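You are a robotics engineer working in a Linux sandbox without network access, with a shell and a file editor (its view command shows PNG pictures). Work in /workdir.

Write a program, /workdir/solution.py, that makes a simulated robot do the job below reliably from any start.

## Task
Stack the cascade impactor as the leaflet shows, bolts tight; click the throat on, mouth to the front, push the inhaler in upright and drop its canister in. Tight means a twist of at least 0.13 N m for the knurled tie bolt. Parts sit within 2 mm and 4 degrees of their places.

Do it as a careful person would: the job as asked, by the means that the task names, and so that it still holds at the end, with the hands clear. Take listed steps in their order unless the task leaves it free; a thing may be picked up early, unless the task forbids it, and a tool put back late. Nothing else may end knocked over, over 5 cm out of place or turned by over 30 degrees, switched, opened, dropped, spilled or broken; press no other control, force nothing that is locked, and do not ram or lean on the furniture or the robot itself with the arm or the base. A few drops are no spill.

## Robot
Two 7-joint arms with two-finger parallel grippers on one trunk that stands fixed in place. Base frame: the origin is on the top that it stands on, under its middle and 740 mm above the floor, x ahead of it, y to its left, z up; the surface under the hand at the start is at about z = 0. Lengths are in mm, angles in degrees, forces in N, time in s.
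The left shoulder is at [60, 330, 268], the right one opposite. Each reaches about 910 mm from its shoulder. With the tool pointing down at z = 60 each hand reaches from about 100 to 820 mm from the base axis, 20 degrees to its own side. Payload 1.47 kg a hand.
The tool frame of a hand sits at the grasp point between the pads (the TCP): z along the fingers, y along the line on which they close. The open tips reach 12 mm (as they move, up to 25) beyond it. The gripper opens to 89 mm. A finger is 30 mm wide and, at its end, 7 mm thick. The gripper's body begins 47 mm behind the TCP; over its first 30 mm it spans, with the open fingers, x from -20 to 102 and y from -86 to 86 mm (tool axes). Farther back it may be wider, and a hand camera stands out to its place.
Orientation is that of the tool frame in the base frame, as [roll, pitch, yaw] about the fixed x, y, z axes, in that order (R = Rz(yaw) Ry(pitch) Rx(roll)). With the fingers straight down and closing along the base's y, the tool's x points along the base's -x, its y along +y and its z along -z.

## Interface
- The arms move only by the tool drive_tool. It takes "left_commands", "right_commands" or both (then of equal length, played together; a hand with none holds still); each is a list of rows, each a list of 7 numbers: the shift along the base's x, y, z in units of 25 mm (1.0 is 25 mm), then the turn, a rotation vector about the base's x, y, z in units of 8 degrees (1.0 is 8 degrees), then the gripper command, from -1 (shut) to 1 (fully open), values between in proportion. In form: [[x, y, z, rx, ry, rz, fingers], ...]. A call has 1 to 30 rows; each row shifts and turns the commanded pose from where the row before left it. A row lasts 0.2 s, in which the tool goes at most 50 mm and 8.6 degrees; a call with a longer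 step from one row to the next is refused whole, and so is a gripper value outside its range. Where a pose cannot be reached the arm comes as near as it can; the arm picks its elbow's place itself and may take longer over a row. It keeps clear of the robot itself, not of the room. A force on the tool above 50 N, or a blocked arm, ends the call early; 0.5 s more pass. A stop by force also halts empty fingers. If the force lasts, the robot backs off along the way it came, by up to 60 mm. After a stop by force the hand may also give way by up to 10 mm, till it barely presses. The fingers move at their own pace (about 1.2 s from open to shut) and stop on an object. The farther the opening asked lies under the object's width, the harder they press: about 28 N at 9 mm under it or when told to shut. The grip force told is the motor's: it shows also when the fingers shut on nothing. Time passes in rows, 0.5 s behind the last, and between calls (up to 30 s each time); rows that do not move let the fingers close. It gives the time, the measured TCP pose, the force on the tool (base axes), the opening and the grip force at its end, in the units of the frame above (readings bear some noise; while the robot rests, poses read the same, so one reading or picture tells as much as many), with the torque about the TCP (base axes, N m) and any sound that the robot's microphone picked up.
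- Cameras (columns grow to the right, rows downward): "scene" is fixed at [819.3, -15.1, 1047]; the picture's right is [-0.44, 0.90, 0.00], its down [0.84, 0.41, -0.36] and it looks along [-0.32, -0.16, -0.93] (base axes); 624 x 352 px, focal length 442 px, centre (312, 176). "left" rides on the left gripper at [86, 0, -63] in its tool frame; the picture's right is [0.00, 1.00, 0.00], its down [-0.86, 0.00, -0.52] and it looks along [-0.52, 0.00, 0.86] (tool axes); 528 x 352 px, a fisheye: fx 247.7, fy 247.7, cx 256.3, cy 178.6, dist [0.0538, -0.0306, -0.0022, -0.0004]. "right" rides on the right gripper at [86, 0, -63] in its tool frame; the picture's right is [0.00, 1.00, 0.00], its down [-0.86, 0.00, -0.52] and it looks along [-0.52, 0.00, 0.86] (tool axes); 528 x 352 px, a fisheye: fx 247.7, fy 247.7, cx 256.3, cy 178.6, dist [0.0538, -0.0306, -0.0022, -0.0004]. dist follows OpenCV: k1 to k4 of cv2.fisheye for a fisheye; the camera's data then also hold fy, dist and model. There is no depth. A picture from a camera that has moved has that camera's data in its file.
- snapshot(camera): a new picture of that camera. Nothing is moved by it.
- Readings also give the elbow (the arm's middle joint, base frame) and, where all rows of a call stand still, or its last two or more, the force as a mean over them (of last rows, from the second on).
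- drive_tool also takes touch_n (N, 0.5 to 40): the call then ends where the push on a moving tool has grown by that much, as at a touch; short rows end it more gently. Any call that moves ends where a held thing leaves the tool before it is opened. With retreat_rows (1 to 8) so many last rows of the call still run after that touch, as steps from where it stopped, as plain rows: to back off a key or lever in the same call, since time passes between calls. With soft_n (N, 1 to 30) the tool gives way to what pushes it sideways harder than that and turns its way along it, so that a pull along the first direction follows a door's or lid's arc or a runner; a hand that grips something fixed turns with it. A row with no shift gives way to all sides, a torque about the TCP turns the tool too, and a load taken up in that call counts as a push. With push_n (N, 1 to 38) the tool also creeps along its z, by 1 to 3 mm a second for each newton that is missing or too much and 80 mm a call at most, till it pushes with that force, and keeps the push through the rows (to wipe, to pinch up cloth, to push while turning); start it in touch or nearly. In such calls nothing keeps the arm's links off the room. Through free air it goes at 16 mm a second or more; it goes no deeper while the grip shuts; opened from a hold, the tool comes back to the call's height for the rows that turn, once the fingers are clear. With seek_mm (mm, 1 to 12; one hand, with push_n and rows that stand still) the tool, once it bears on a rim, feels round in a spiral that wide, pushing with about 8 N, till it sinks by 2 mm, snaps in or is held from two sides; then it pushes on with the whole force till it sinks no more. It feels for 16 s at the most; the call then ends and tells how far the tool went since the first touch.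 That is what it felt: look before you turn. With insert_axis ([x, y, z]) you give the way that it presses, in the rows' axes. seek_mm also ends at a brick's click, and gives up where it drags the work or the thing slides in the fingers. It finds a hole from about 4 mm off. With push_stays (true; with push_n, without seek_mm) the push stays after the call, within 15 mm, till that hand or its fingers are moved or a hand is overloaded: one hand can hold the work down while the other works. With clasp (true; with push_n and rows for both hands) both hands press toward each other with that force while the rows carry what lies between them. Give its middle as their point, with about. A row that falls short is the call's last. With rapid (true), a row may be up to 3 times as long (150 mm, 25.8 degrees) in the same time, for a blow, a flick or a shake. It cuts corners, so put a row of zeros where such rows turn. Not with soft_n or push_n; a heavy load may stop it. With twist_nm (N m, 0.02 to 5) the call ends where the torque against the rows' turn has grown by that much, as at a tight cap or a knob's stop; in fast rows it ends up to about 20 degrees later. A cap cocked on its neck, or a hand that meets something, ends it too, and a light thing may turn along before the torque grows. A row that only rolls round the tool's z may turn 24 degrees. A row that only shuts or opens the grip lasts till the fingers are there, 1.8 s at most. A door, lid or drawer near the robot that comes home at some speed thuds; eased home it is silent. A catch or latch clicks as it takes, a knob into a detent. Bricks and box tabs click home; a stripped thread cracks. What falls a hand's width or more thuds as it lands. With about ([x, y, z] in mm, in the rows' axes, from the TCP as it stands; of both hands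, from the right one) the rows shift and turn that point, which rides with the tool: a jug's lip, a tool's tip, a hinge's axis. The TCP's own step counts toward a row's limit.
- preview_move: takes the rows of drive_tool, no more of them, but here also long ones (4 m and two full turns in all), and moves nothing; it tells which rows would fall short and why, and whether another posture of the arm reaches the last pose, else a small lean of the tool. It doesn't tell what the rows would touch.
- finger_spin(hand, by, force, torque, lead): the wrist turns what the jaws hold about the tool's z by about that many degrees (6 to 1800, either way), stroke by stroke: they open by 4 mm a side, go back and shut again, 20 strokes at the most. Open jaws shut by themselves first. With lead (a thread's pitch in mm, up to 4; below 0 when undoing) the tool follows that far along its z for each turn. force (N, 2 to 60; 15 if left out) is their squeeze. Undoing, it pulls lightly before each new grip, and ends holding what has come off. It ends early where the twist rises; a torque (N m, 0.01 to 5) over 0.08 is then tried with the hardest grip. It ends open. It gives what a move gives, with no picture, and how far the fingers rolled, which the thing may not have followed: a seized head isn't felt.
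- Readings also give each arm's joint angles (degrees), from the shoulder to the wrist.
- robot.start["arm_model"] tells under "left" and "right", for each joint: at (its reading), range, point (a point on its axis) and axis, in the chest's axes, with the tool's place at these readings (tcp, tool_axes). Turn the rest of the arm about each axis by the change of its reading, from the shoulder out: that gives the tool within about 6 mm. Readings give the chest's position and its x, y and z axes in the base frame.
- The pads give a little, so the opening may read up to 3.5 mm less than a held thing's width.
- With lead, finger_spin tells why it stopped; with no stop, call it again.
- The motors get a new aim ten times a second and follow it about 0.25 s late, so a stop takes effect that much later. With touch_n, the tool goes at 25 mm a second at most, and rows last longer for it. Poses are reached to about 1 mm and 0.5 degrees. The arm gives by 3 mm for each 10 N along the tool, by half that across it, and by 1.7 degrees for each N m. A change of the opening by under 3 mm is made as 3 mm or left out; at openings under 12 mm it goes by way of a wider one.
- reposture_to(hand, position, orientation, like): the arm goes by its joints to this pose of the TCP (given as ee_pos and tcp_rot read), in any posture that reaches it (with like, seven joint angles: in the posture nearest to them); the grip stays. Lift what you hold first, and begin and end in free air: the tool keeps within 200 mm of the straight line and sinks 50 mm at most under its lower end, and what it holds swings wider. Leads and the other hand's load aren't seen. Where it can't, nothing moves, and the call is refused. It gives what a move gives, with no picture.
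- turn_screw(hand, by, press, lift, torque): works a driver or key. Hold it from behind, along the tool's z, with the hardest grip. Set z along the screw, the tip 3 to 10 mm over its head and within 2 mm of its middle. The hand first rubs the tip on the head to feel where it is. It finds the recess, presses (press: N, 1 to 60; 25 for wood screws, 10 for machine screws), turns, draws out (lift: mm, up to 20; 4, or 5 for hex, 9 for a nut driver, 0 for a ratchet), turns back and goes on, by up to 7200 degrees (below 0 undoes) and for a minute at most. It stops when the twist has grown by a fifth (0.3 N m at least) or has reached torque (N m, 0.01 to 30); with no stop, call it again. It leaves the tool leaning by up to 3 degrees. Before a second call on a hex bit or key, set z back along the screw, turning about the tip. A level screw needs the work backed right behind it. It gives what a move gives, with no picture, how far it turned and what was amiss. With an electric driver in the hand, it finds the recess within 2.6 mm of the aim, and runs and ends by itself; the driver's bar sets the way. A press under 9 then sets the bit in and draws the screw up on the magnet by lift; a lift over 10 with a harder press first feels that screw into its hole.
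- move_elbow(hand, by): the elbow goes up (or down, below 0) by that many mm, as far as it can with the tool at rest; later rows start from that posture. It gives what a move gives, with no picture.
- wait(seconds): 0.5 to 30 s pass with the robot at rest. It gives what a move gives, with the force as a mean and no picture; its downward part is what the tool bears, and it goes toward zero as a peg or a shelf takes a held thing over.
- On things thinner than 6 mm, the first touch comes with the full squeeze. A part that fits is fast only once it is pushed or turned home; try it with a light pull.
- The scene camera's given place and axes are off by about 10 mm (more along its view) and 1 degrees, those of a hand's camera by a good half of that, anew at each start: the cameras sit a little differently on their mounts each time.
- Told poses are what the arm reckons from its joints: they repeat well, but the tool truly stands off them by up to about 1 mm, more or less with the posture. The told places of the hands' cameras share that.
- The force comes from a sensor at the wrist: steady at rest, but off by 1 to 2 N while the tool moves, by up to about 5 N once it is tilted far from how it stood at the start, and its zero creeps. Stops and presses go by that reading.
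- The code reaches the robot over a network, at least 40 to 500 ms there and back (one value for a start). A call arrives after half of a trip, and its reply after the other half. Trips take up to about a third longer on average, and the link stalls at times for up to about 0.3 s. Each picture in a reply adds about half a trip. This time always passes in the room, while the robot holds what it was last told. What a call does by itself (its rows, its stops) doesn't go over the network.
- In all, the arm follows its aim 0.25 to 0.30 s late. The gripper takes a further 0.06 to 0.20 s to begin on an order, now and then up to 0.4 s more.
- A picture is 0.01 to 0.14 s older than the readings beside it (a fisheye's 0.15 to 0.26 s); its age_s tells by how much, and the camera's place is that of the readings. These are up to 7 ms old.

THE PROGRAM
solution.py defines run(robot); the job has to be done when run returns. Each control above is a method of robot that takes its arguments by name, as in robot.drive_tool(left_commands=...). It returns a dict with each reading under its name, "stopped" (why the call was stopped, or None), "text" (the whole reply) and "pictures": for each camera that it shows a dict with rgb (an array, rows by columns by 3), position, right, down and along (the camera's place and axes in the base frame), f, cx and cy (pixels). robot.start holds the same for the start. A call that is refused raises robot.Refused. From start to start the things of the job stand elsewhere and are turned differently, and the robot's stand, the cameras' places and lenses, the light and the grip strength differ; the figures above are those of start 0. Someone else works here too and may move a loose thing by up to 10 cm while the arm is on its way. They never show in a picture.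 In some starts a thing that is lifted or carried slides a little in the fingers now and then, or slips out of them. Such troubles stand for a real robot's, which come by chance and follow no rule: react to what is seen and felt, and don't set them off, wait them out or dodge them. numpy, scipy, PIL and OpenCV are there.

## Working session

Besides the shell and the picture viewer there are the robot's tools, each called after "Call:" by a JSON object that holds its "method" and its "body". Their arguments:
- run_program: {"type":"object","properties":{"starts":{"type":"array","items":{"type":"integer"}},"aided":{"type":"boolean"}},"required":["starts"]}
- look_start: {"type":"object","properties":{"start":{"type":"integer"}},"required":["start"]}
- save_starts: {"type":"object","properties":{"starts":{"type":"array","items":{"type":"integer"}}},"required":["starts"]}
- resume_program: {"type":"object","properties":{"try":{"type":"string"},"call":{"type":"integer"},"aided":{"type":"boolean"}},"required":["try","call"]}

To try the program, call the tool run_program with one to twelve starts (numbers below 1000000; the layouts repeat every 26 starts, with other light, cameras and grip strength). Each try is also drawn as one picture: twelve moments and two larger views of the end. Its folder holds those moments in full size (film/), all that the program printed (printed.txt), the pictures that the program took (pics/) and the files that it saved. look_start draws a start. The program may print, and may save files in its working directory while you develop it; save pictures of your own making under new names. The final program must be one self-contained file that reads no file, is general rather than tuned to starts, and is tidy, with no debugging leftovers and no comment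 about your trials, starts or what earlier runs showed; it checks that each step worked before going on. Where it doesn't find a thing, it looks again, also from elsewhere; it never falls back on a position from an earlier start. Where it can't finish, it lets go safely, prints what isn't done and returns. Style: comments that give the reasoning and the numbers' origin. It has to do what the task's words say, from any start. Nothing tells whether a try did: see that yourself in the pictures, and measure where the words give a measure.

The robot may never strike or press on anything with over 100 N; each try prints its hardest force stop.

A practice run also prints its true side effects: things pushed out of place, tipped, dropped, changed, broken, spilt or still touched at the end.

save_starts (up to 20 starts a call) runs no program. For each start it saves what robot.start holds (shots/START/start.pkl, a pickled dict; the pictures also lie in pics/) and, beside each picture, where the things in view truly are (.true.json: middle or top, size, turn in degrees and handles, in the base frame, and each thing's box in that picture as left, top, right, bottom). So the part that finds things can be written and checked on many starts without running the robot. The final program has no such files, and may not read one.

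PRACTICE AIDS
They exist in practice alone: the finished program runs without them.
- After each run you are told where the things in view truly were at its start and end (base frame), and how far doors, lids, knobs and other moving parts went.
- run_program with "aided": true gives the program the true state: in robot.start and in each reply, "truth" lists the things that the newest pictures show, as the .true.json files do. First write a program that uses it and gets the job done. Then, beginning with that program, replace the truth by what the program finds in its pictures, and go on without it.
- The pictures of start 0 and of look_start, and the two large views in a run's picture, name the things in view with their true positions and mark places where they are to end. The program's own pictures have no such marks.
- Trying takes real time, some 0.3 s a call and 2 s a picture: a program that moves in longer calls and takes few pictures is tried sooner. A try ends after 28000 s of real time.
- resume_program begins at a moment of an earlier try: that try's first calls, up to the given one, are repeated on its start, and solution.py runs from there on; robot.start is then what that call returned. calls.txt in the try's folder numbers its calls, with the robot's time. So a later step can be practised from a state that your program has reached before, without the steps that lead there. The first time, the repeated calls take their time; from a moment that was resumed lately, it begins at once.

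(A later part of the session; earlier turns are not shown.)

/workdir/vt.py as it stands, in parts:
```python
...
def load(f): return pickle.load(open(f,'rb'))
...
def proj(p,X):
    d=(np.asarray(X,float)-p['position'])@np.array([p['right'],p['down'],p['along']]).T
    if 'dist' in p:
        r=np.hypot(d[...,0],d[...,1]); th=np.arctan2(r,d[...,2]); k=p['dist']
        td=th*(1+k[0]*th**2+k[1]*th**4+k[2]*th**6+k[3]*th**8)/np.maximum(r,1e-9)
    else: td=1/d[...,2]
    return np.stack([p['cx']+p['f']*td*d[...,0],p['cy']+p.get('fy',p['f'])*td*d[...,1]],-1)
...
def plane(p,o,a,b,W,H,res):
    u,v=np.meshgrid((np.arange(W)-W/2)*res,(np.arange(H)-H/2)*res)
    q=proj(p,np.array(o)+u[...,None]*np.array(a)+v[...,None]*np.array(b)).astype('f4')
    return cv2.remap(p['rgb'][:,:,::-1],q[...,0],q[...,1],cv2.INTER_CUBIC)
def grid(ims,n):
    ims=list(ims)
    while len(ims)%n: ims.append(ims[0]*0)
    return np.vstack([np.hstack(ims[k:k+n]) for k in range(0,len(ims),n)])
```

View /workdir/v/a.png

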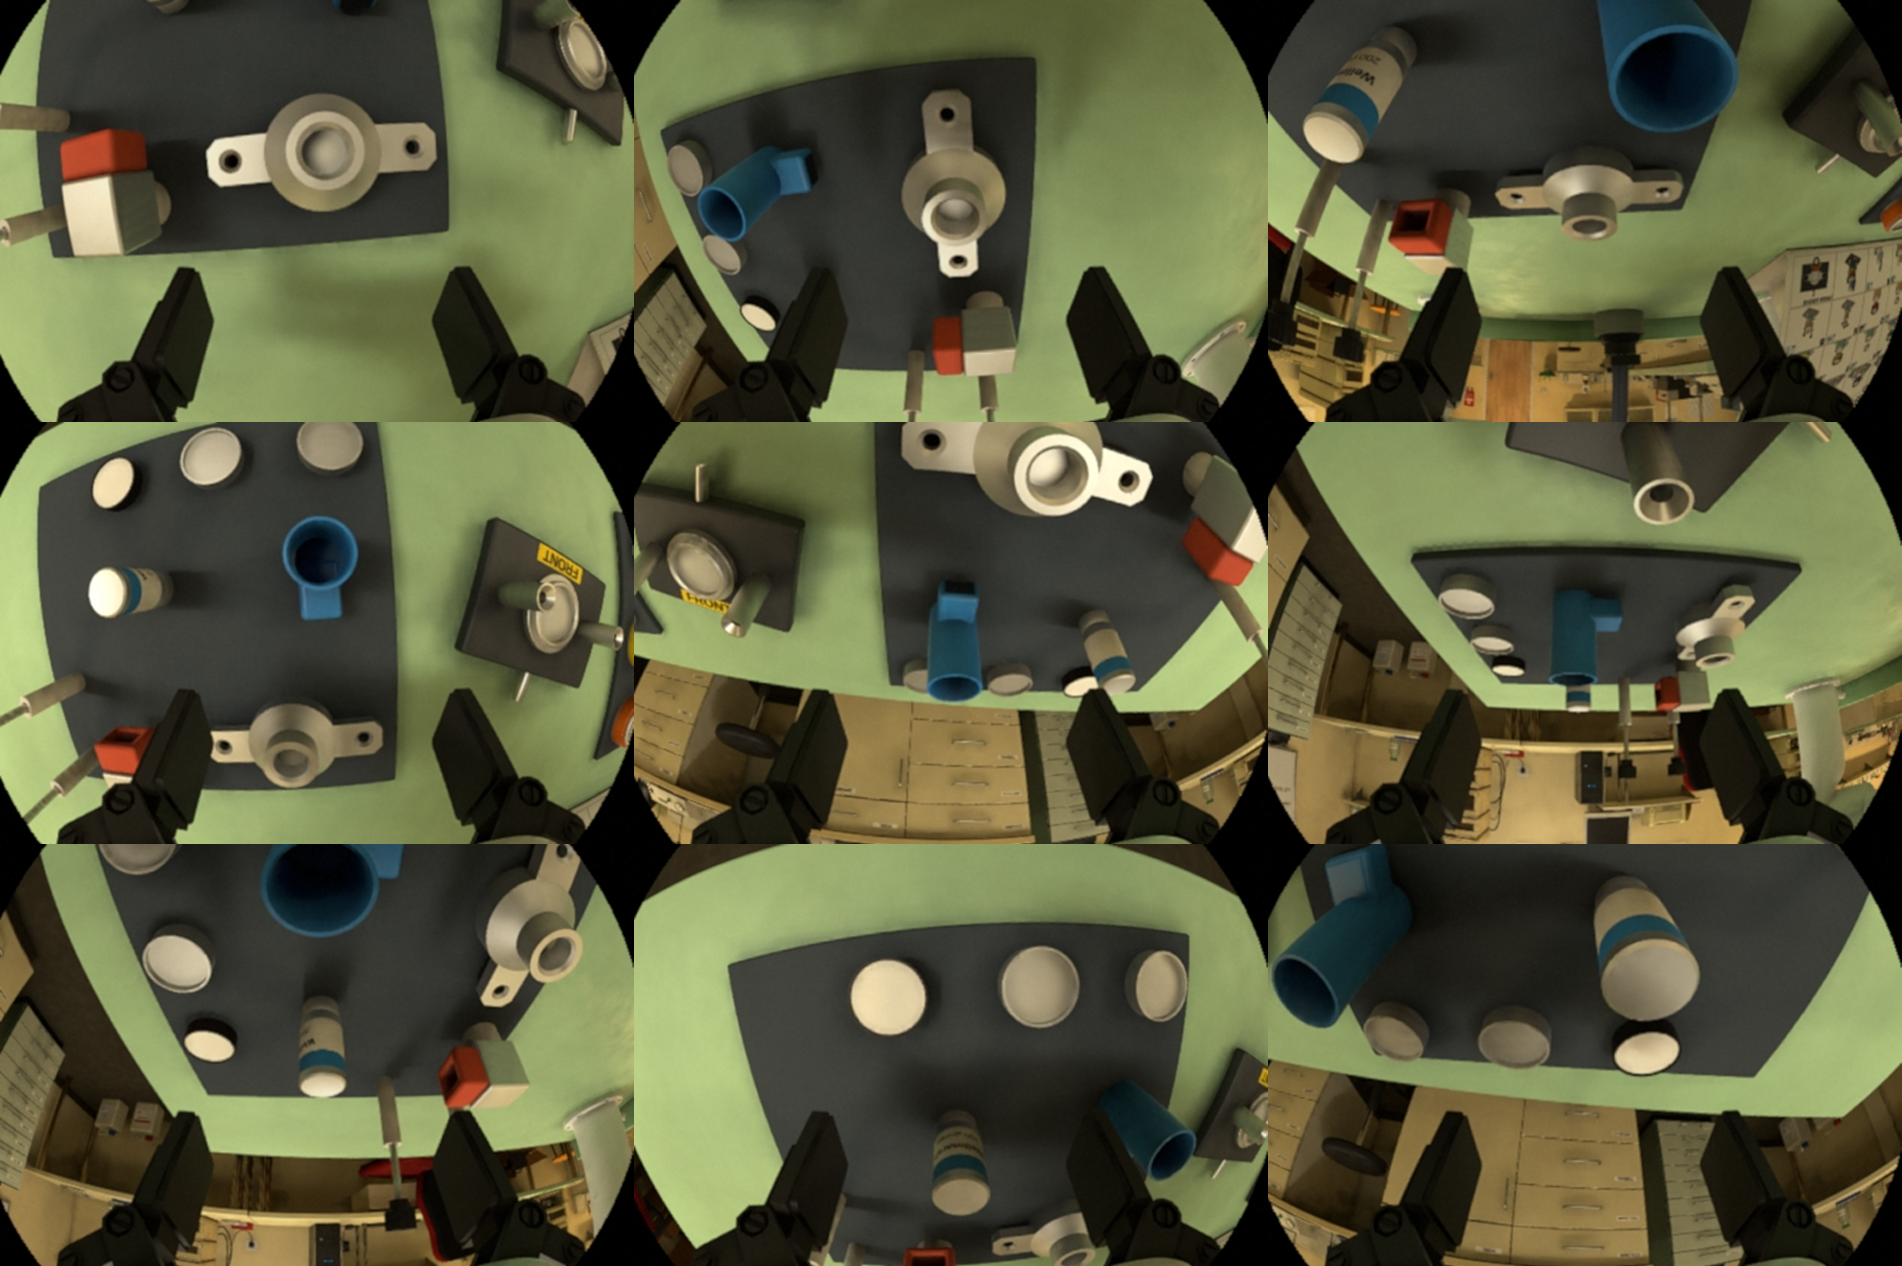

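View /workdir/v/b.png

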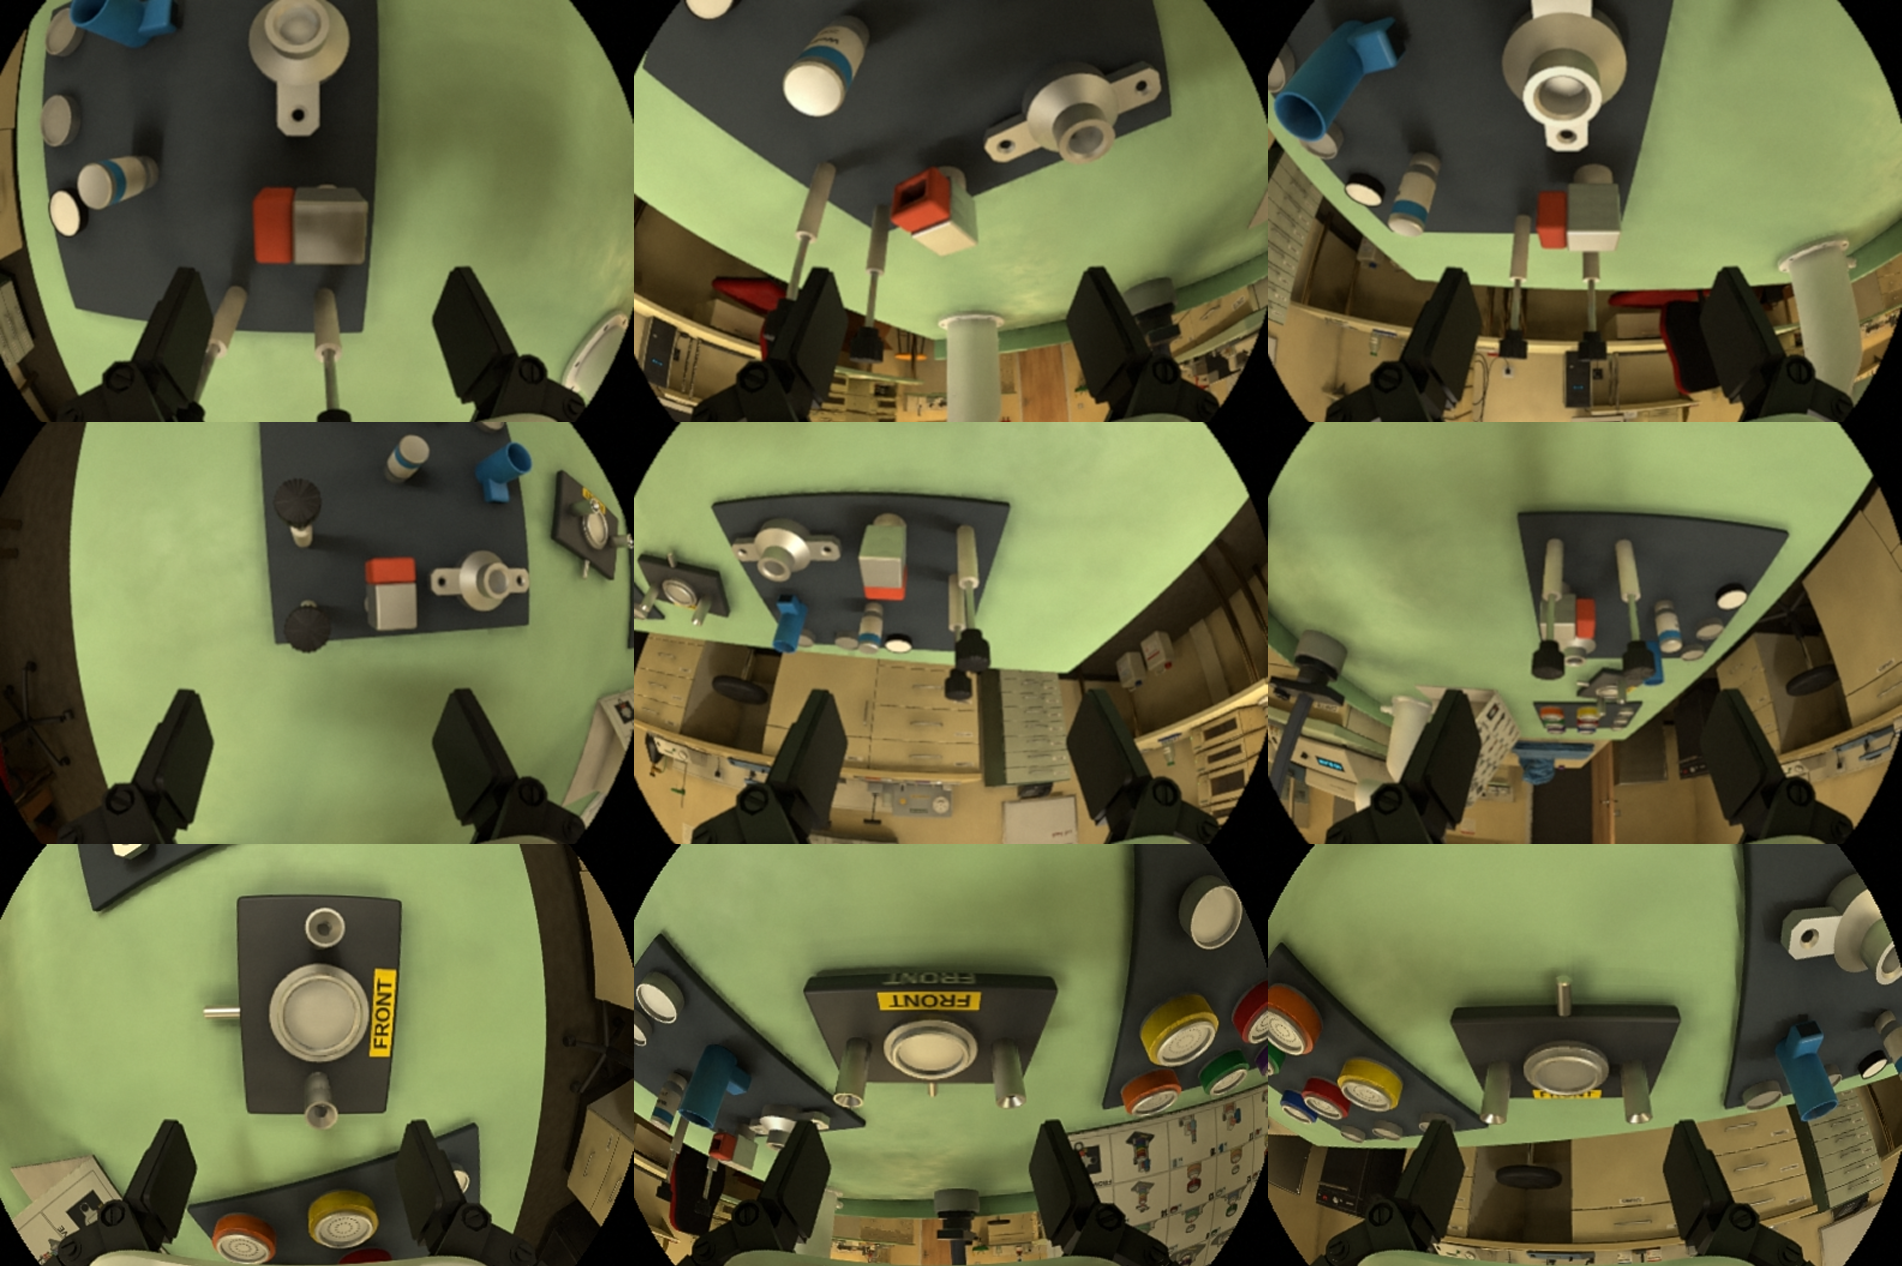

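```bash
cd /workdir; cat > fitdev.py <<'EOF'
# development fitter: shape parameters free
import numpy as np, cv2, pickle, math
from scipy.spatial.transform import Rotation as Rot
from scipy.optimize import least_squares
from vt import *
np.set_printoptions(precision=2,suppress=True,linewidth=150)
def Rz(a): return Rot.from_euler('z',a,degrees=True).as_matrix()
def calp(p,c):
    A=np.array([p['right'],p['down'],p['along']]); q=dict(p)
    q['position']=p['position']+np.asarray(c[:3])@A
    B=Rot.from_rotvec(np.radians(c[3:6])).as_matrix().T@A
    q['right'],q['down'],q['along']=B; return q
def circ(x,y,z,r,n=48):
    a=np.arange(n)*2*np.pi/n; c,s=np.cos(a),np.sin(a)
    return np.c_[x+r*c,y+r*s,z+0*a],np.c_[-s,c,0*a]
def seg(a,b,n=10):
    a,b=np.array(a,float),np.array(b,float); t=np.linspace(.1,.9,n)[:,None]
    return a+(b-a)*t,np.tile((b-a)/np.linalg.norm(b-a),(n,1))
def rect(x0,x1,y0,y1,z,n=10):
    C=[(x0,y0,z),(x1,y0,z),(x1,y1,z),(x0,y1,z)]
    return [seg(C[i],C[(i+1)%4],n) for i in range(4)]
def wall(eye,x,y,z0,z1,r,n=8):
    d=eye[:2]-[x,y]; D=np.linalg.norm(d); a=math.atan2(d[1],d[0]); b=math.acos(min(r/D,1))
    return [seg((x+r*math.cos(t),y+r*math.sin(t),z0),(x+r*math.cos(t),y+r*math.sin(t),z1),n) for t in (a-b,a+b)]
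def cyl(x,y,z0,z1,r,ri=-1,r1=None):
    r1=r if r1 is None else r1
    def f(P):
        q=np.hypot(P[...,0]-x,P[...,1]-y)
        return (q<r+(r1-r)*(P[...,2]-z0)/(z1-z0)-.05)&(q>ri+.05)&(P[...,2]>z0)&(P[...,2]<z1-.05)
    return f
def box(x0,x1,y0,y1,z0,z1):
    return lambda P:(P[...,0]>x0+.05)&(P[...,0]<x1-.05)&(P[...,1]>y0+.05)&(P[...,1]<y1-.05)&(P[...,2]>z0)&(P[...,2]<z1-.05)
STEPS=np.r_[.3,.6,np.arange(1,12),np.arange(12,130,2.5)]
def samples(p,obj,v):
    fn,pk=obj; x,y,z,a=[v[k] if isinstance(k,str) else k for k in pk]; R=Rz(a); t=np.array([x,y,z])
    eye=(p['position']-t)@R
    E,S=fn(v,eye); P=np.vstack([e[0] for e in E]); T=np.vstack([e[1] for e in E])
    return P,T,R,t,eye,S
def visible(P,eye,S):
    d=eye-P; d/=np.linalg.norm(d,axis=1,keepdims=True); Q=P[:,None]+d[:,None]*STEPS[:,None]
    h=np.zeros(len(P),bool)
    for s in S: h|=s(Q).any(1)
    return ~h
def okpix(q):
    return (q[:,1]>4)&(q[:,1]<330)&(np.hypot(q[:,0]-256,q[:,1]-178)<255)&~((q[:,1]>215)&(abs(q[:,0]-260)>60))
def measure(p,q,n,rad):
    if 'im' not in p: p['im']=np.sqrt(p['rgb'].astype('f4')+4)
    s=np.arange(-rad-1.5,rad+1.6,.25); xy=(q[:,None]+n[:,None]*s[:,None]).astype('f4'); t=np.c_[-n[:,1],n[:,0]][:,None].astype('f4')
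    pr=sum(cv2.remap(p['im'],(xy+k*t)[...,0],(xy+k*t)[...,1],cv2.INTER_CUBIC) for k in (-1,0,1))/3
    g=np.linalg.norm(pr[:,4:]-pr[:,:-4],axis=2); s=s[2:-2]
    pk=(g[:,1:-1]>=g[:,:-2])&(g[:,1:-1]>g[:,2:])&(g[:,1:-1]>.35)
    sc=np.where(pk,np.sqrt(g[:,1:-1])*np.exp(-.5*(s[1:-1]/rad)**2*2),0); i=sc.argmax(1); k=np.arange(len(q))
    a,b,c=g[k,i],g[k,i+1],g[k,i+2]
    return s[i+1]+.125*(a-c)/np.minimum(a-2*b+c,-1e-6),sc[k,i]>0
def cal_of(v,h): return np.array([v[h+str(i)] for i in range(6)])
def fit(pairs,v,free,rads,verbose=True):
    for rad in rads:
        C=[]
        for p,o in pairs:
            pc=calp(p,cal_of(v,p['hand'])); P,T,R,t,eye,S=samples(pc,o,v)
            q=proj(pc,P@R.T+t); d=proj(pc,(P+T*.1)@R.T+t)-q; d/=np.linalg.norm(d,axis=1,keepdims=True); n=np.c_[-d[:,1],d[:,0]]
            m=visible(P,eye,S)&okpix(q)
            off,ok=measure(p,q,n,rad); m&=ok
            C.append((p,o,m,(q+n*off[:,None])[m],n[m]))
        def res(x):
            w=dict(v); w.update(zip(free,x)); out=[]
            for p,o,m,q,n in C:
                pc=calp(p,cal_of(w,p['hand'])); P,T,R,t,eye,S=samples(pc,o,w)
                out.append(((proj(pc,P[m]@R.T+t)-q)*n).sum(1))
            return np.concatenate(out)
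        x=np.array([v[k] for k in free],float)
        r0=res(x); J=np.array([(res(x+.01*e)-r0)/.01 for e in np.eye(len(x))]).T; dx=np.zeros(len(x))
        for it in range(15):
            r=r0+J@dx; w=1/(1+(r/(rad*.25))**2)
            dx=-np.linalg.solve((J.T*w)@J+.05*np.eye(len(x)),(J.T*w)@r0)
        v.update(zip(free,x+dx))
    if verbose: print('n',len(r),'med',np.median(abs(r)).round(2),{k:round(float(v[k]),2) for k in free})
def draw(p,objs,v,centre=None,size=160,out=470):
    pc=calp(p,cal_of(v,p['hand'])); Q=[]
    for o in objs:
        P,T,R,t,eye,S=samples(pc,o,v); Q.append(proj(pc,P[visible(P,eye,S)]@R.T+t))
    Q=np.vstack(Q); c=(Q.min(0)+Q.max(0))/2; size=(Q.max(0)-Q.min(0)).max()*1.25+6; k=out/size
    M=np.array([[k,0,out/2-k*c[0]],[0,k,out/2-k*c[1]]])
    im=cv2.warpAffine((255*(p['rgb'][:,:,::-1]/255.)**.7).astype('u1'),M,(out,out),flags=cv2.INTER_CUBIC)
    for q in Q: cv2.circle(im,tuple(np.round((M[:,:2]@q+M[:,2])*4).astype(int)),5,(255,0,255),-1,cv2.LINE_AA,2)
    return im
EOF
cat > m1.py <<'EOF'
from fitdev import *
d='runs/006_start0/'
L=lambda n:load(d+n+'.pkl')
v={h+str(i):0. for h in ('left','right') for i in range(6)}
v.update(bx=532,by=-98,ba=-15,pw=65,pd=45,ph=12,zb=0,l0=30,l1=42,lw=24,rr=27,rz=14,pp=43,pr=8,pz=52)
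def base(v,eye):
    E=rect(-v['pd'],v['pd'],-v['pw'],v['pw'],v['ph'])+rect(-v['pd'],v['pd'],-v['pw'],v['pw'],v['zb'])
    S=[box(-v['pd'],v['pd'],-v['pw'],v['pw'],-1,v['ph']),cyl(0,0,0,v['rz'],v['rr'])]+[cyl(0,s*v['pp'],0,v['pz'],v['pr']) for s in(-1,1)]
    if v.get('full'):
        E+=rect(v['l0'],v['l1'],-v['lw'],v['lw'],v['ph'],6)+[circ(0,0,v['rz'],v['rr'])]
        for s in (-1,1): E+=[circ(0,s*v['pp'],v['pz'],v['pr'],24)]+wall(eye,0,s*v['pp'],v['ph'],v['pz'],v['pr'])
    return E,S
B=(base,('bx','by',0,'ba'))
PL=[L('lbase%d'%i) for i in range(4)]; PR=[L('base%d'%i) for i in range(4)]
cl=['left%d'%i for i in range(6)]; cr=['right%d'%i for i in range(6)]
if __name__=='__main__':
    v['bx']=539.6; v['by']=-100.8
    fit([(p,B) for p in PL+PR],v,['bx','by','ba']+cl[:2]+cr[:2],[20,15,10,8,6])
    fit([(p,B) for p in PL+PR],v,['bx','by','ba']+cl+cr,[6,4,3])
    v['full']=1
    fit([(p,B) for p in PL+PR],v,['bx','by','ba']+cl+cr+'pw pd ph l0 l1 lw rr pp pr pz'.split(),[5,4,3,3,2,2,1.5])
    cv2.imwrite('v/a.png',grid([draw(p,[B],v) for p in PL+PR],4))
    pickle.dump(v,open('v1.pkl','wb'))
EOF
python3 m1.py
```

```text
n 332 med 0.93 {'bx': 539.71, 'by': -99.57, 'ba': -15.05, 'left0': -7.15, 'left1': 4.83, 'right0': 9.48, 'right1': -3.83}
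n 362 med 0.34 {'bx': 539.97, 'by': -99.89, 'ba': -13.95, 'left0': -8.09, 'left1': 2.83, 'left2': 1.37, 'left3': -0.47, 'left4': 0.32, 'left5': -0.88, 'right0': 1.17, 'right1': -2.24, 'right2': -10.28, 'right3': 0.27, 'right4': 1.77, 'right5': -0.75}
n 1476 med 0.38 {'bx': 539.32, 'by': -99.57, 'ba': -13.63, 'left0': -7.73, 'left1': 0.61, 'left2': 15.02, 'left3': -0.56, 'left4': 0.34, 'left5': -1.15, 'right0': 2.29, 'right1': -5.12, 'right2': 1.13, 'right3': 0.09, 'right4': 1.41, 'right5': -1.27, 'pw': 61.38, 'pd': 42.36, 'ph': 9.52, 'l0': 28.54, 'l1': 40.72, 'lw': 24.41, 'rr': 26.13, 'pp': 41.28, 'pr': 7.75, 'pz': 45.13}
```

View /workdir/v/a.png

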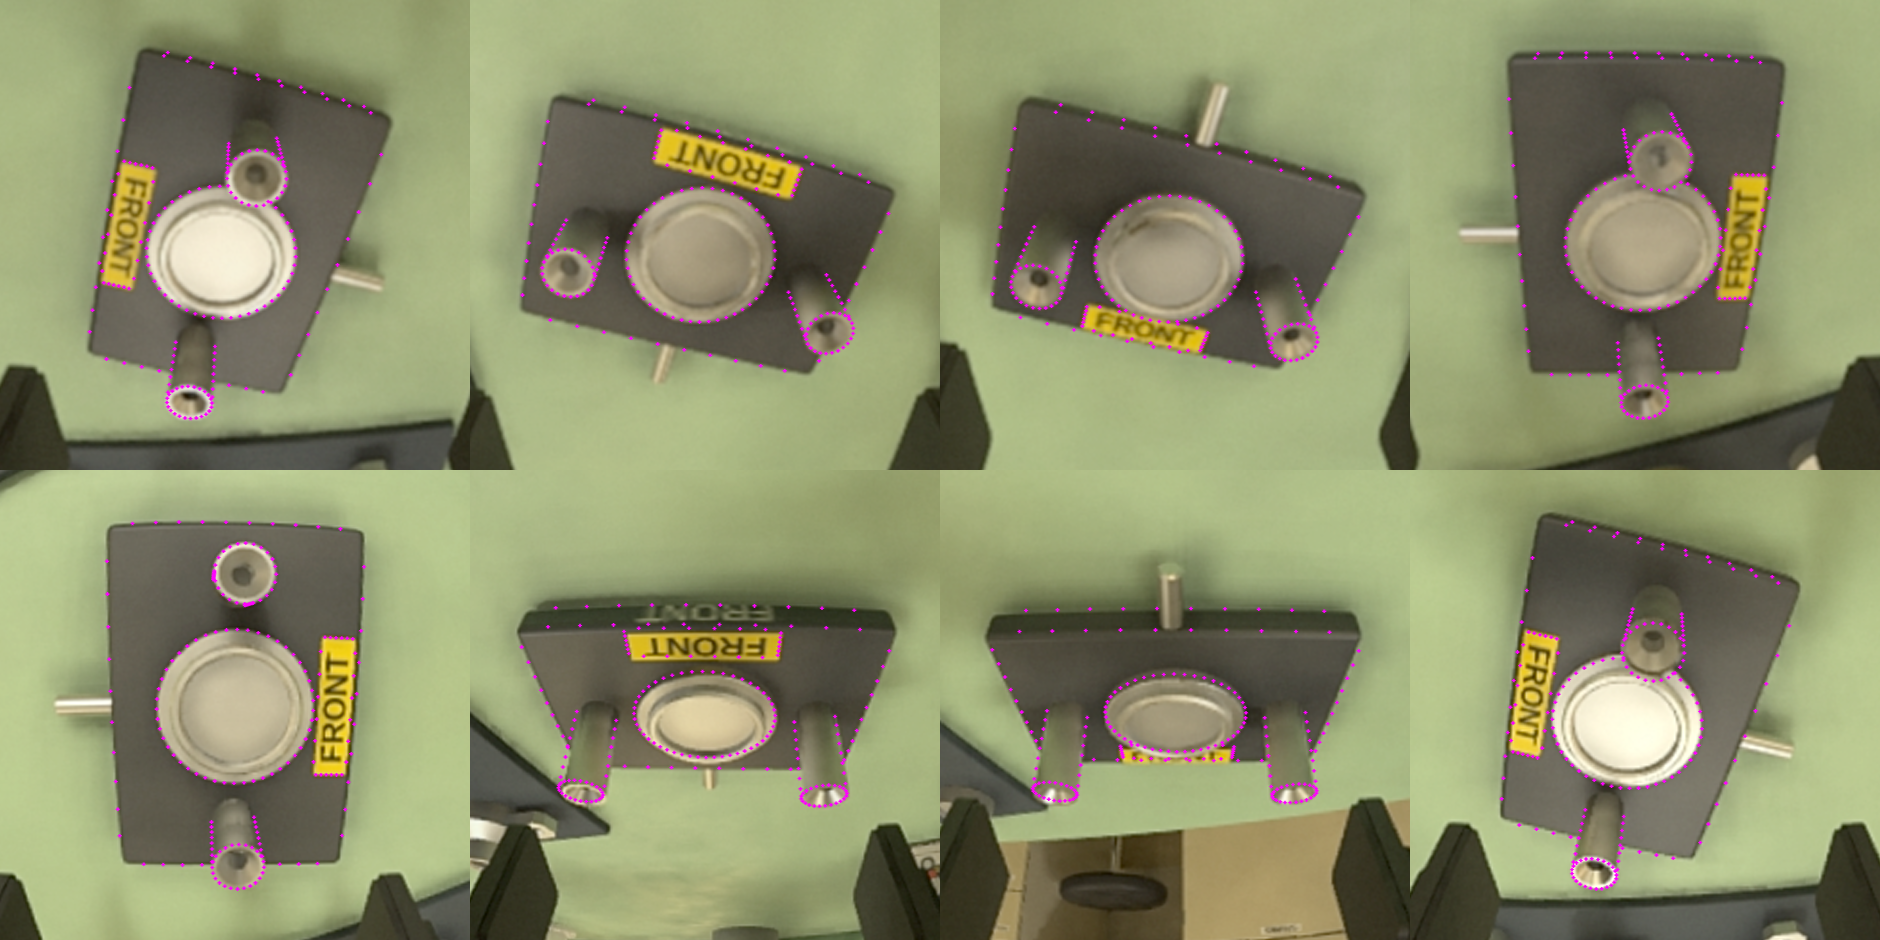

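```bash
cd /workdir; cat > m2.py <<'EOF'
from m1 import *
import json
v=pickle.load(open('v1.pkl','rb'))
T=json.load(open('shots/0/pics/000_scene.true.json'))['things']
v.update(pw=65,pd=45,ph=12,pz=52,pp=44,rr=27,rz=15,left2=3,right2=-8,ba=-15,left5=0,right5=0,cr=18,cz=20,sr=27,sz=26,l0=30,l1=43,lw=26)
def cup(v,eye): return [circ(0,0,v['cz'],v['cr'],32),circ(0,0,8,v['cr'],32)],[cyl(0,0,7,v['cz'],v['cr'])]
def stage(v,eye): return [circ(0,0,v['sz'],v['sr'],32),circ(0,0,8,v['sr'],32)],[cyl(0,0,7,v['sz'],v['sr'])]
O={};fr=[]
for i,t in enumerate(T):
    f=cup if t['size'][0]==36 else stage if t['size'][0]==54 else None
    if f: v['x%d'%i],v['y%d'%i]=t['centre'][:2]; O[i]=(f,('x%d'%i,'y%d'%i,0,0)); fr+=['x%d'%i,'y%d'%i]
N='cone0 cone1 inh0 inh1 inh2 can0 cups0 cups1 thr0 bolt0 lbase0 lbase1 lbase2 lbase3 base0 base1 base2 base3 st0 st1 st2 cup0 cup1'.split()
P={n:L(n) for n in N}
pairs=[]
for n,p in P.items():
    for o in list(O.values())+[B]:
        X=np.array([v[o[1][0]],v[o[1][1]],15]); q=proj(p,X[None])
        if okpix(q)[0] and np.linalg.norm(X-p['position'])<260 and X[2]: pairs.append((p,o))
if __name__=='__main__':
    print(len(pairs))
    fit(pairs,v,['bx','by','ba']+cl+cr,[8,6,5,4,3])
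    fit(pairs,v,['bx','by','ba']+cl+cr+fr+'pw pd ph l0 l1 lw rr rz pp pr pz cr cz sr sz'.split(),[4,3,3,2,2,1.5])
    pickle.dump(v,open('v2.pkl','wb'))
    print([(t['centre'][:2],round(v['x%d'%i]-t['centre'][0],1),round(v['y%d'%i]-t['centre'][1],1)) for i,t in enumerate(T) if i in O])
    cv2.imwrite('v/a.png',grid([draw(P[n],[B],v) for n in ('lbase1','base0','base1','base2')]+[draw(P[n],[O[8]],v) for n in ('st0','st1','st2')]+[draw(P[n],[O[7]],v) for n in ('cup0','cup1')]+[draw(P[n],[O[1]],v) for n in ('cups0','cups1','can0')],4))
EOF
time python3 m2.py
```

```text
67
n 4177 med 0.7 {'bx': 540.03, 'by': -100.35, 'ba': -15.08, 'left0': -5.21, 'left1': 2.68, 'left2': 1.65, 'left3': -0.57, 'left4': -0.56, 'left5': -0.01, 'right0': 4.2, 'right1': -0.2, 'right2': -9.72, 'right3': 0.69, 'right4': 0.71, 'right5': 0.18}
n 4115 med 0.36 {'bx': 540.02, 'by': -100.29, 'ba': -14.95, 'left0': -5.59, 'left1': 2.81, 'left2': 2.55, 'left3': -0.56, 'left4': -0.43, 'left5': -0.07, 'right0': 4.22, 'right1': -0.95, 'right2': -9.72, 'right3': 0.57, 'right4': 0.72, 'right5': 0.08, 'x1': 624.06, 'y1': 191.22, 'x2': 448.0, 'y2': -441.0, 'x3': 629.0, 'y3': 123.22, 'x4': 535.36, 'y4': -434.51, 'x5': 634.4, 'y5': 55.38, 'x6': 440.65, 'y6': -355.92, 'x7': 606.7, 'y7': -255.73, 'x8': 519.99, 'y8': -262.33, 'x9': 614.58, 'y9': -340.39, 'x10': 433.15, 'y10': -270.15, 'x11': 622.24, 'y11': -426.64, 'x12': 527.67, 'y12': -348.3, 'pw': 64.42, 'pd': 44.55, 'ph': 12.94, 'l0': 30.32, 'l1': 42.81, 'lw': 25.58, 'rr': 27.24, 'rz': 18.64, 'pp': 43.16, 'pr': 8.05, 'pz': 50.93, 'cr': 18.16, 'cz': 18.88, 'sr': 27.16, 'sz': 24.84}
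[([624.0, 190.0], np.float64(0.1), np.float64(1.2)), ([448.0, -441.0], np.float64(0.0), np.float64(0.0)), ([629.0, 122.0], np.float64(0.0), np.float64(1.2)), ([535.0, -433.0], np.float64(0.4), np.float64(-1.5)), ([635.0, 55.0], np.float64(-0.6), np.float64(0.4)), ([440.0, -355.0], np.float64(0.6), np.float64(-0.9)), ([606.0, -256.0], np.float64(0.7), np.float64(0.3)), ([520.0, -262.0], np.float64(-0.0), np.float64(-0.3)), ([614.0, -340.0], np.float64(0.6), np.float64(-0.4)), ([433.0, -270.0], np.float64(0.2), np.float64(-0.1)), ([621.0, -425.0], np.float64(1.2), np.float64(-1.6)), ([527.0, -348.0], np.float64(0.7), np.float64(-0.3))]
real	0m7.422s
user	0m8.048s
sys	0m0.223s
```

View /workdir/v/a.png

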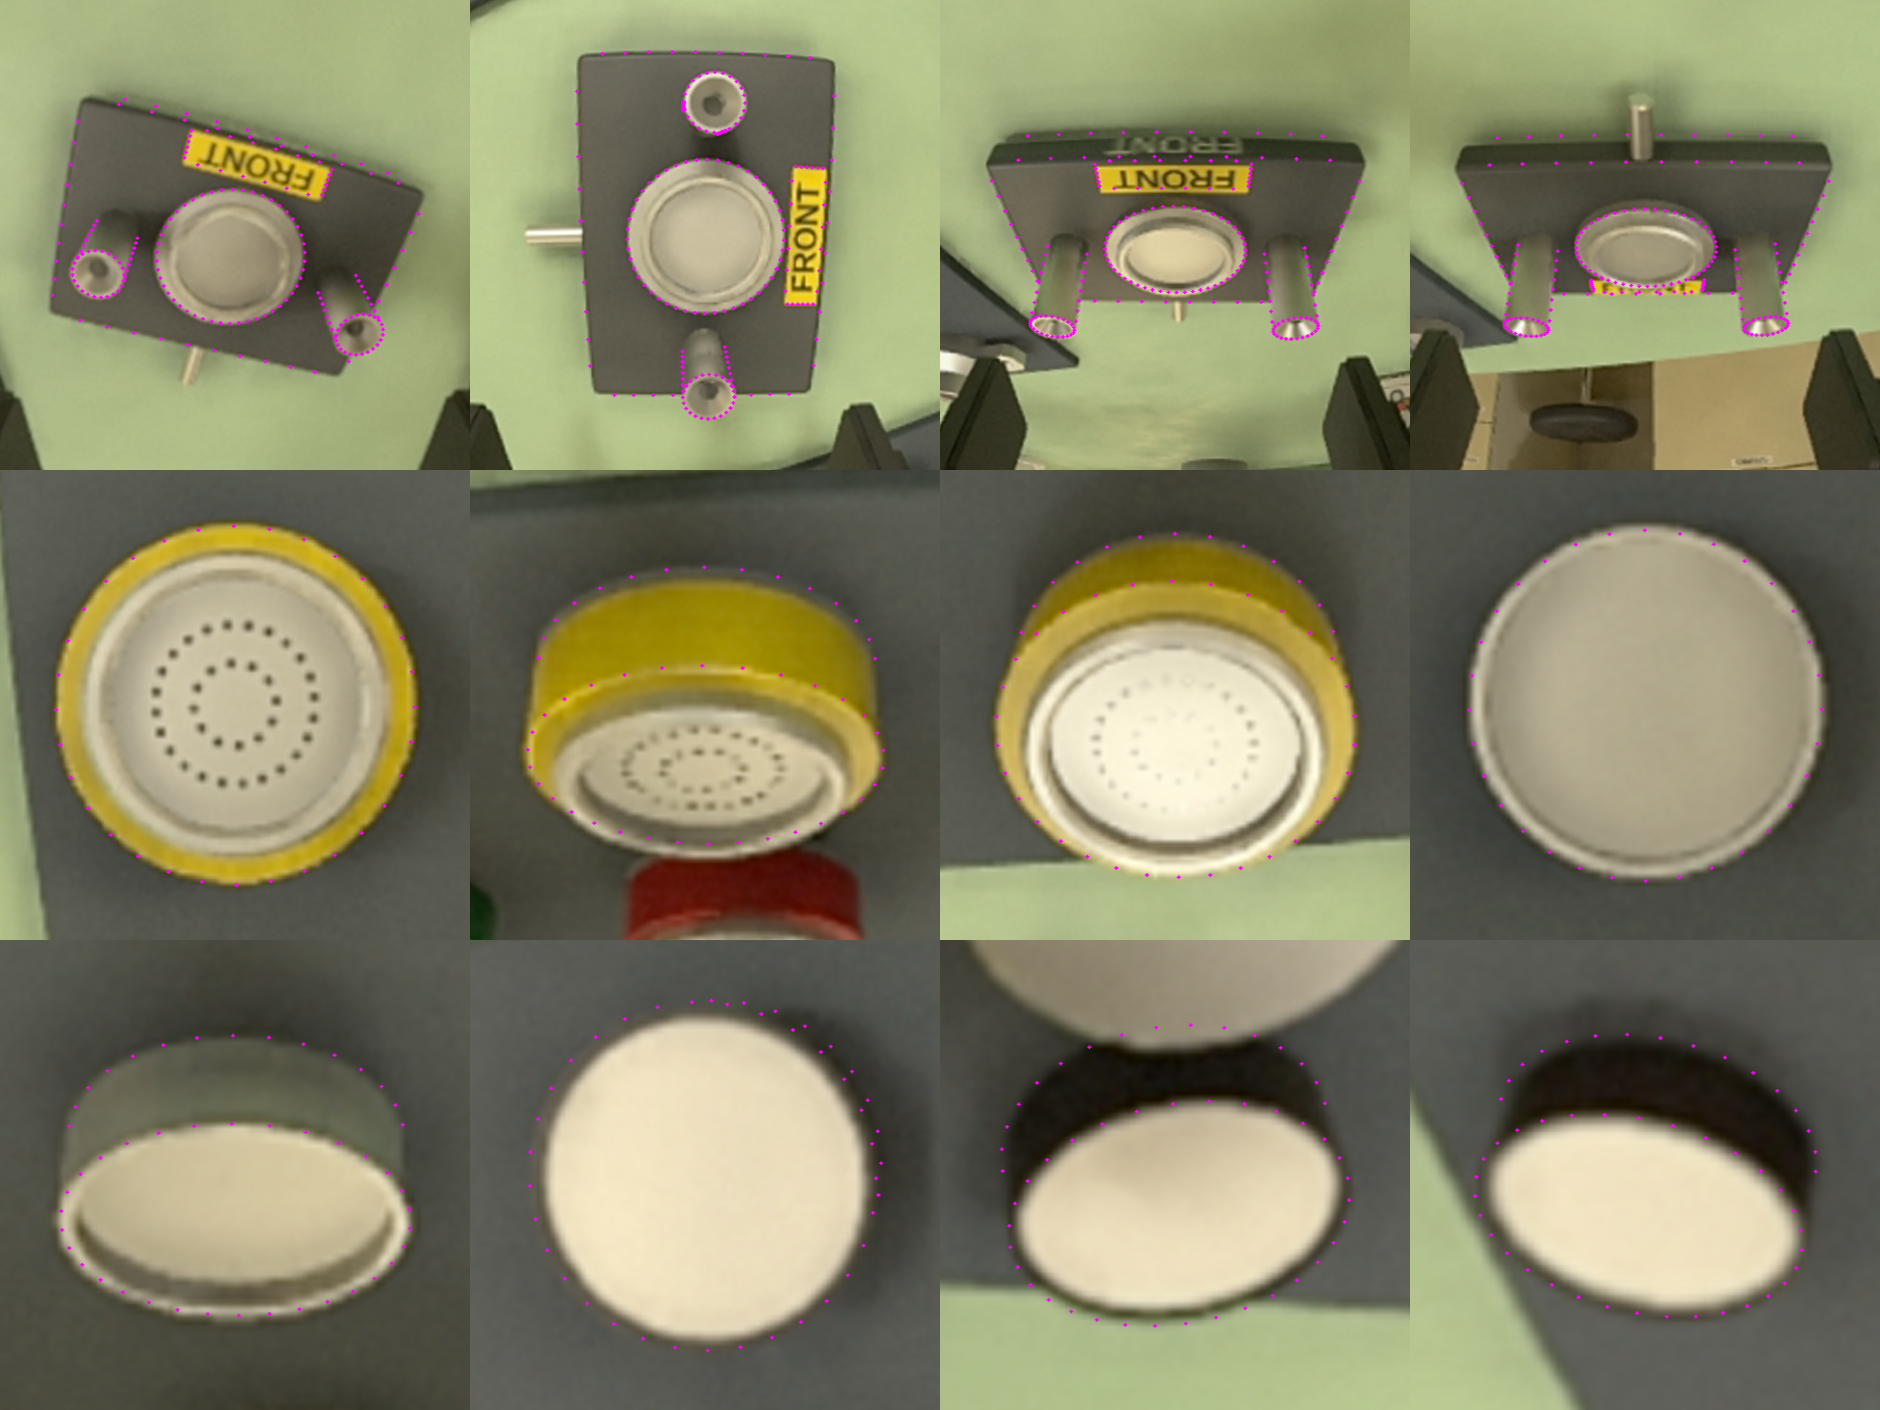

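```bash
cd /workdir; python3 - <<'EOF'
import re
s=open('fitdev.py').read()
s=s.replace("q['right'],q['down'],q['along']=B; return q","q['right'],q['down'],q['along']=B; q['f']=p['f']*(1+c[6]/100); q['fy']=q['f']; q['cx']=p['cx']+c[7]; q['cy']=p['cy']+c[8]; return q")
s=s.replace("return np.array([v[h+str(i)] for i in range(6)])","return np.array([v.get(h+str(i),0) for i in range(9)])")
s=s.replace("(abs(q[:,0]-260)>60))","(abs(q[:,0]-260)>75))")
open('fitdev.py','w').write(s)
EOF
cat > m3.py <<'EOF'
from m2 import *
import m2
v=pickle.load(open('v2.pkl','rb'))
for h in ('left','right'):
    for i in (6,7,8): v[h+str(i)]=0.
v.update(cz=20,sz=26,sb=10,tr=22.5,tz=29.5,fr=16.5,fz=20,pz=52,ph=14,rz=19,zb=2)
def stage(v,eye): return [circ(0,0,v['sz'],v['sr'],32),circ(0,0,v['sb'],v['sr'],32),circ(0,0,v['sz'],v['tr'],32),circ(0,0,v['tz'],v['tr'],32)],[cyl(0,0,7,v['sz'],v['sr']),cyl(0,0,7,v['tz'],v['tr'])]
def filt(v,eye): return [circ(0,0,v['fz'],v['fr'],32)],[]
def cup(v,eye): return [circ(0,0,v['cz'],v['cr'],32)],[]
for i,t in enumerate(T):
    if i in O: O[i]=(filt if 'filter' in t['name'] else stage if 'stage' in t['name'] else cup,O[i][1])
pairs=[]
for n,p in P.items():
    for o in list(O.values())+[B]:
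        X=np.array([v[o[1][0]],v[o[1][1]],15]); q=proj(p,X[None])
        if okpix(q)[0] and np.linalg.norm(X-p['position'])<260 and X[2]: pairs.append((p,o))
if __name__=='__main__':
    F=['bx','by','ba']+cl+cr+fr+'pw pd ph l0 l1 lw rr rz pp pr cr sr sz sb tr tz fr fz zb pz'.split()
    fit(pairs,v,F,[3,3,2,2,1.5,1.5])
    print([(round(float(v['x%d'%i]-t['centre'][0]),1),round(float(v['y%d'%i]-t['centre'][1]),1)) for i,t in enumerate(T) if i in O])
    pickle.dump(v,open('v3.pkl','wb'))
    fit(pairs,v,F+['left6','right6','left7','left8','right7','right8'],[2,1.5,1.5])
    print([(round(float(v['x%d'%i]-t['centre'][0]),1),round(float(v['y%d'%i]-t['centre'][1]),1)) for i,t in enumerate(T) if i in O])
EOF
time python3 m3.py
```

```text
n 4556 med 0.34 {'bx': 539.93, 'by': -100.35, 'ba': -14.9, 'left0': -5.54, 'left1': 4.05, 'left2': 1.8, 'left3': -0.31, 'left4': -0.45, 'left5': -0.12, 'right0': 4.17, 'right1': -0.65, 'right2': -10.58, 'right3': 0.49, 'right4': 0.74, 'right5': 0.09, 'x1': 623.31, 'y1': 191.09, 'x2': 448.0, 'y2': -441.0, 'x3': 628.84, 'y3': 123.2, 'x4': 535.14, 'y4': -434.73, 'x5': 634.34, 'y5': 55.35, 'x6': 440.63, 'y6': -356.04, 'x7': 606.65, 'y7': -255.46, 'x8': 519.85, 'y8': -262.33, 'x9': 614.34, 'y9': -340.66, 'x10': 432.99, 'y10': -270.04, 'x11': 622.01, 'y11': -426.56, 'x12': 527.37, 'y12': -348.34, 'pw': 64.58, 'pd': 44.6, 'ph': 13.64, 'l0': 30.28, 'l1': 42.75, 'lw': 25.55, 'rr': 27.25, 'rz': 19.49, 'pp': 43.2, 'pr': 8.04, 'cr': 18.31, 'sr': 27.19, 'sz': 25.8, 'sb': 11.35, 'tr': 22.8, 'tz': 29.32, 'fr': 16.92, 'fz': 18.93, 'zb': 3.49, 'pz': 51.97}
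[(-0.7, 1.1), (0.0, 0.0), (-0.2, 1.2), (0.1, -1.7), (-0.7, 0.4), (0.6, -1.0), (0.6, 0.5), (-0.1, -0.3), (0.3, -0.7), (-0.0, -0.0), (1.0, -1.6), (0.4, -0.3)]
n 4560 med 0.34 {'bx': 539.93, 'by': -100.35, 'ba': -14.9, 'left0': -5.54, 'left1': 4.37, 'left2': 1.46, 'left3': -0.42, 'left4': -0.59, 'left5': -0.13, 'right0': 4.14, 'right1': -0.7, 'right2': -10.13, 'right3': 0.54, 'right4': 0.86, 'right5': 0.1, 'x1': 623.27, 'y1': 191.07, 'x2': 448.0, 'y2': -441.0, 'x3': 628.83, 'y3': 123.18, 'x4': 535.15, 'y4': -434.85, 'x5': 634.36, 'y5': 55.31, 'x6': 440.69, 'y6': -356.0, 'x7': 606.66, 'y7': -255.46, 'x8': 519.87, 'y8': -262.34, 'x9': 614.33, 'y9': -340.55, 'x10': 433.03, 'y10': -270.03, 'x11': 622.02, 'y11': -426.72, 'x12': 527.37, 'y12': -348.32, 'pw': 64.57, 'pd': 44.59, 'ph': 13.59, 'l0': 30.29, 'l1': 42.8, 'lw': 25.54, 'rr': 27.25, 'rz': 19.46, 'pp': 43.18, 'pr': 8.03, 'cr': 18.31, 'sr': 27.18, 'sz': 25.77, 'sb': 11.34, 'tr': 22.79, 'tz': 29.27, 'fr': 16.93, 'fz': 19.0, 'zb': 3.46, 'pz': 51.92, 'left6': 0.15, 'right6': -0.21, 'left7': -0.6, 'left8': 0.87, 'right7': 0.48, 'right8': -0.25}
[(-0.7, 1.1), (0.0, 0.0), (-0.2, 1.2), (0.1, -1.9), (-0.6, 0.3), (0.7, -1.0), (0.7, 0.5), (-0.1, -0.3), (0.3, -0.5), (0.0, -0.0), (1.0, -1.7), (0.4, -0.3)]
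real	0m9.209s
user	0m10.290s
sys	0m0.135s
```

```bash
cd /workdir; cat > m4.py <<'EOF'
from m1 import *
v=pickle.load(open('v3.pkl','rb'))
N='cone0 cone1 cone2 inh0 inh1 inh2 can0 cups0 cups1 thr0 thr1 thr2 bolt0 bolt1 bolt2'.split()
P={n:L(n) for n in N}
for n in 'cone0 cone1 inh0 inh1 can0'.split():
    P['o'+n]=load('runs/005_start0/'+n+'.pkl'); P['o'+n]['hand']='left'
C={n:calp(p,cal_of(v,'left')) for n,p in P.items()}
if __name__=='__main__':
    def t(*a): return tri([(C[n],(u%633.6)/1.2,(w%422)/1.2) for n,u,w in a]).round(1)
    print('bolt tops',t(('bolt0',307,629),('bolt1',972,660),('bolt2',1547,668)),t(('bolt0',297,500),('bolt1',958,692),('bolt2',1638,668)))
    print('sleeve tops',t(('thr0',327,348),('thr2',1591,279),('thr1',876,268),('bolt1',968,584)),t(('thr0',219,349),('thr2',1519,277),('thr1',806,235)))
    print('thr top',t(('thr0',366,264),('thr1',979,240),('cone0',64,255)),t(('thr0',295,264),('thr2',1568,250),('thr1',912,229)))
    print('ear holes',t(('cone0',230,161),('cone1',958,261),('thr0',298,115),('thr1',1005,146)),t(('cone0',412,147),('cone1',947,114),('thr1',1141,86)))
    # ortho views
    ims=[]
    a=np.radians(4.6); ex=np.array([np.cos(a),np.sin(a),0]); ey=np.array([-np.sin(a),np.cos(a),0]); ez=np.array([0,0,1.])
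    def view(n,o,u,w,res=.16):
        im=plane(C[n],o,u,w,620,620,res); im=(255*(im/255.)**.7).astype('u1')
        for k in range(-45,46,5):
            x=int(310+k/res); col=(0,0,255) if k==0 else (255,0,255)
            for y in range(-45,46,5): cv2.circle(im,(x,int(310+y/res)),2 if k%10==0 and y%10==0 else 1,(0,0,255) if k==0 or y==0 else (255,0,255),-1)
        return im
    ims.append(view('thr0',[440,164,62],ex,-ey))
    ims.append(view('ocone1',np.array([440,164,40])-ey*14,ex,-ez))
    ims.append(view('cone2',np.array([440,164,40])+ex*31,ey,-ez))
    ims.append(view('inh0',[565,62,27],ey,ex))
    ims.append(view('inh2',np.array([565,62,35]),ex,-ez))
    ims.append(view('inh1',np.array([565,62,35])-ex*30.5,-ey,-ez))
    cv2.imwrite('v/a.png',grid(ims,3))
EOF
python3 m4.py
```

```text
bolt tops [429.4 235.6 125. ] [489.8 240.5 124.7]
sleeve tops [429.4 234.5  64. ] [487.2 243.3  62.3]
thr top [422.2 170.5  68.7] [449.9 189.   56.9]
ear holes [455.3 120.3  21.5] [462.2  34.1  20.2]
```

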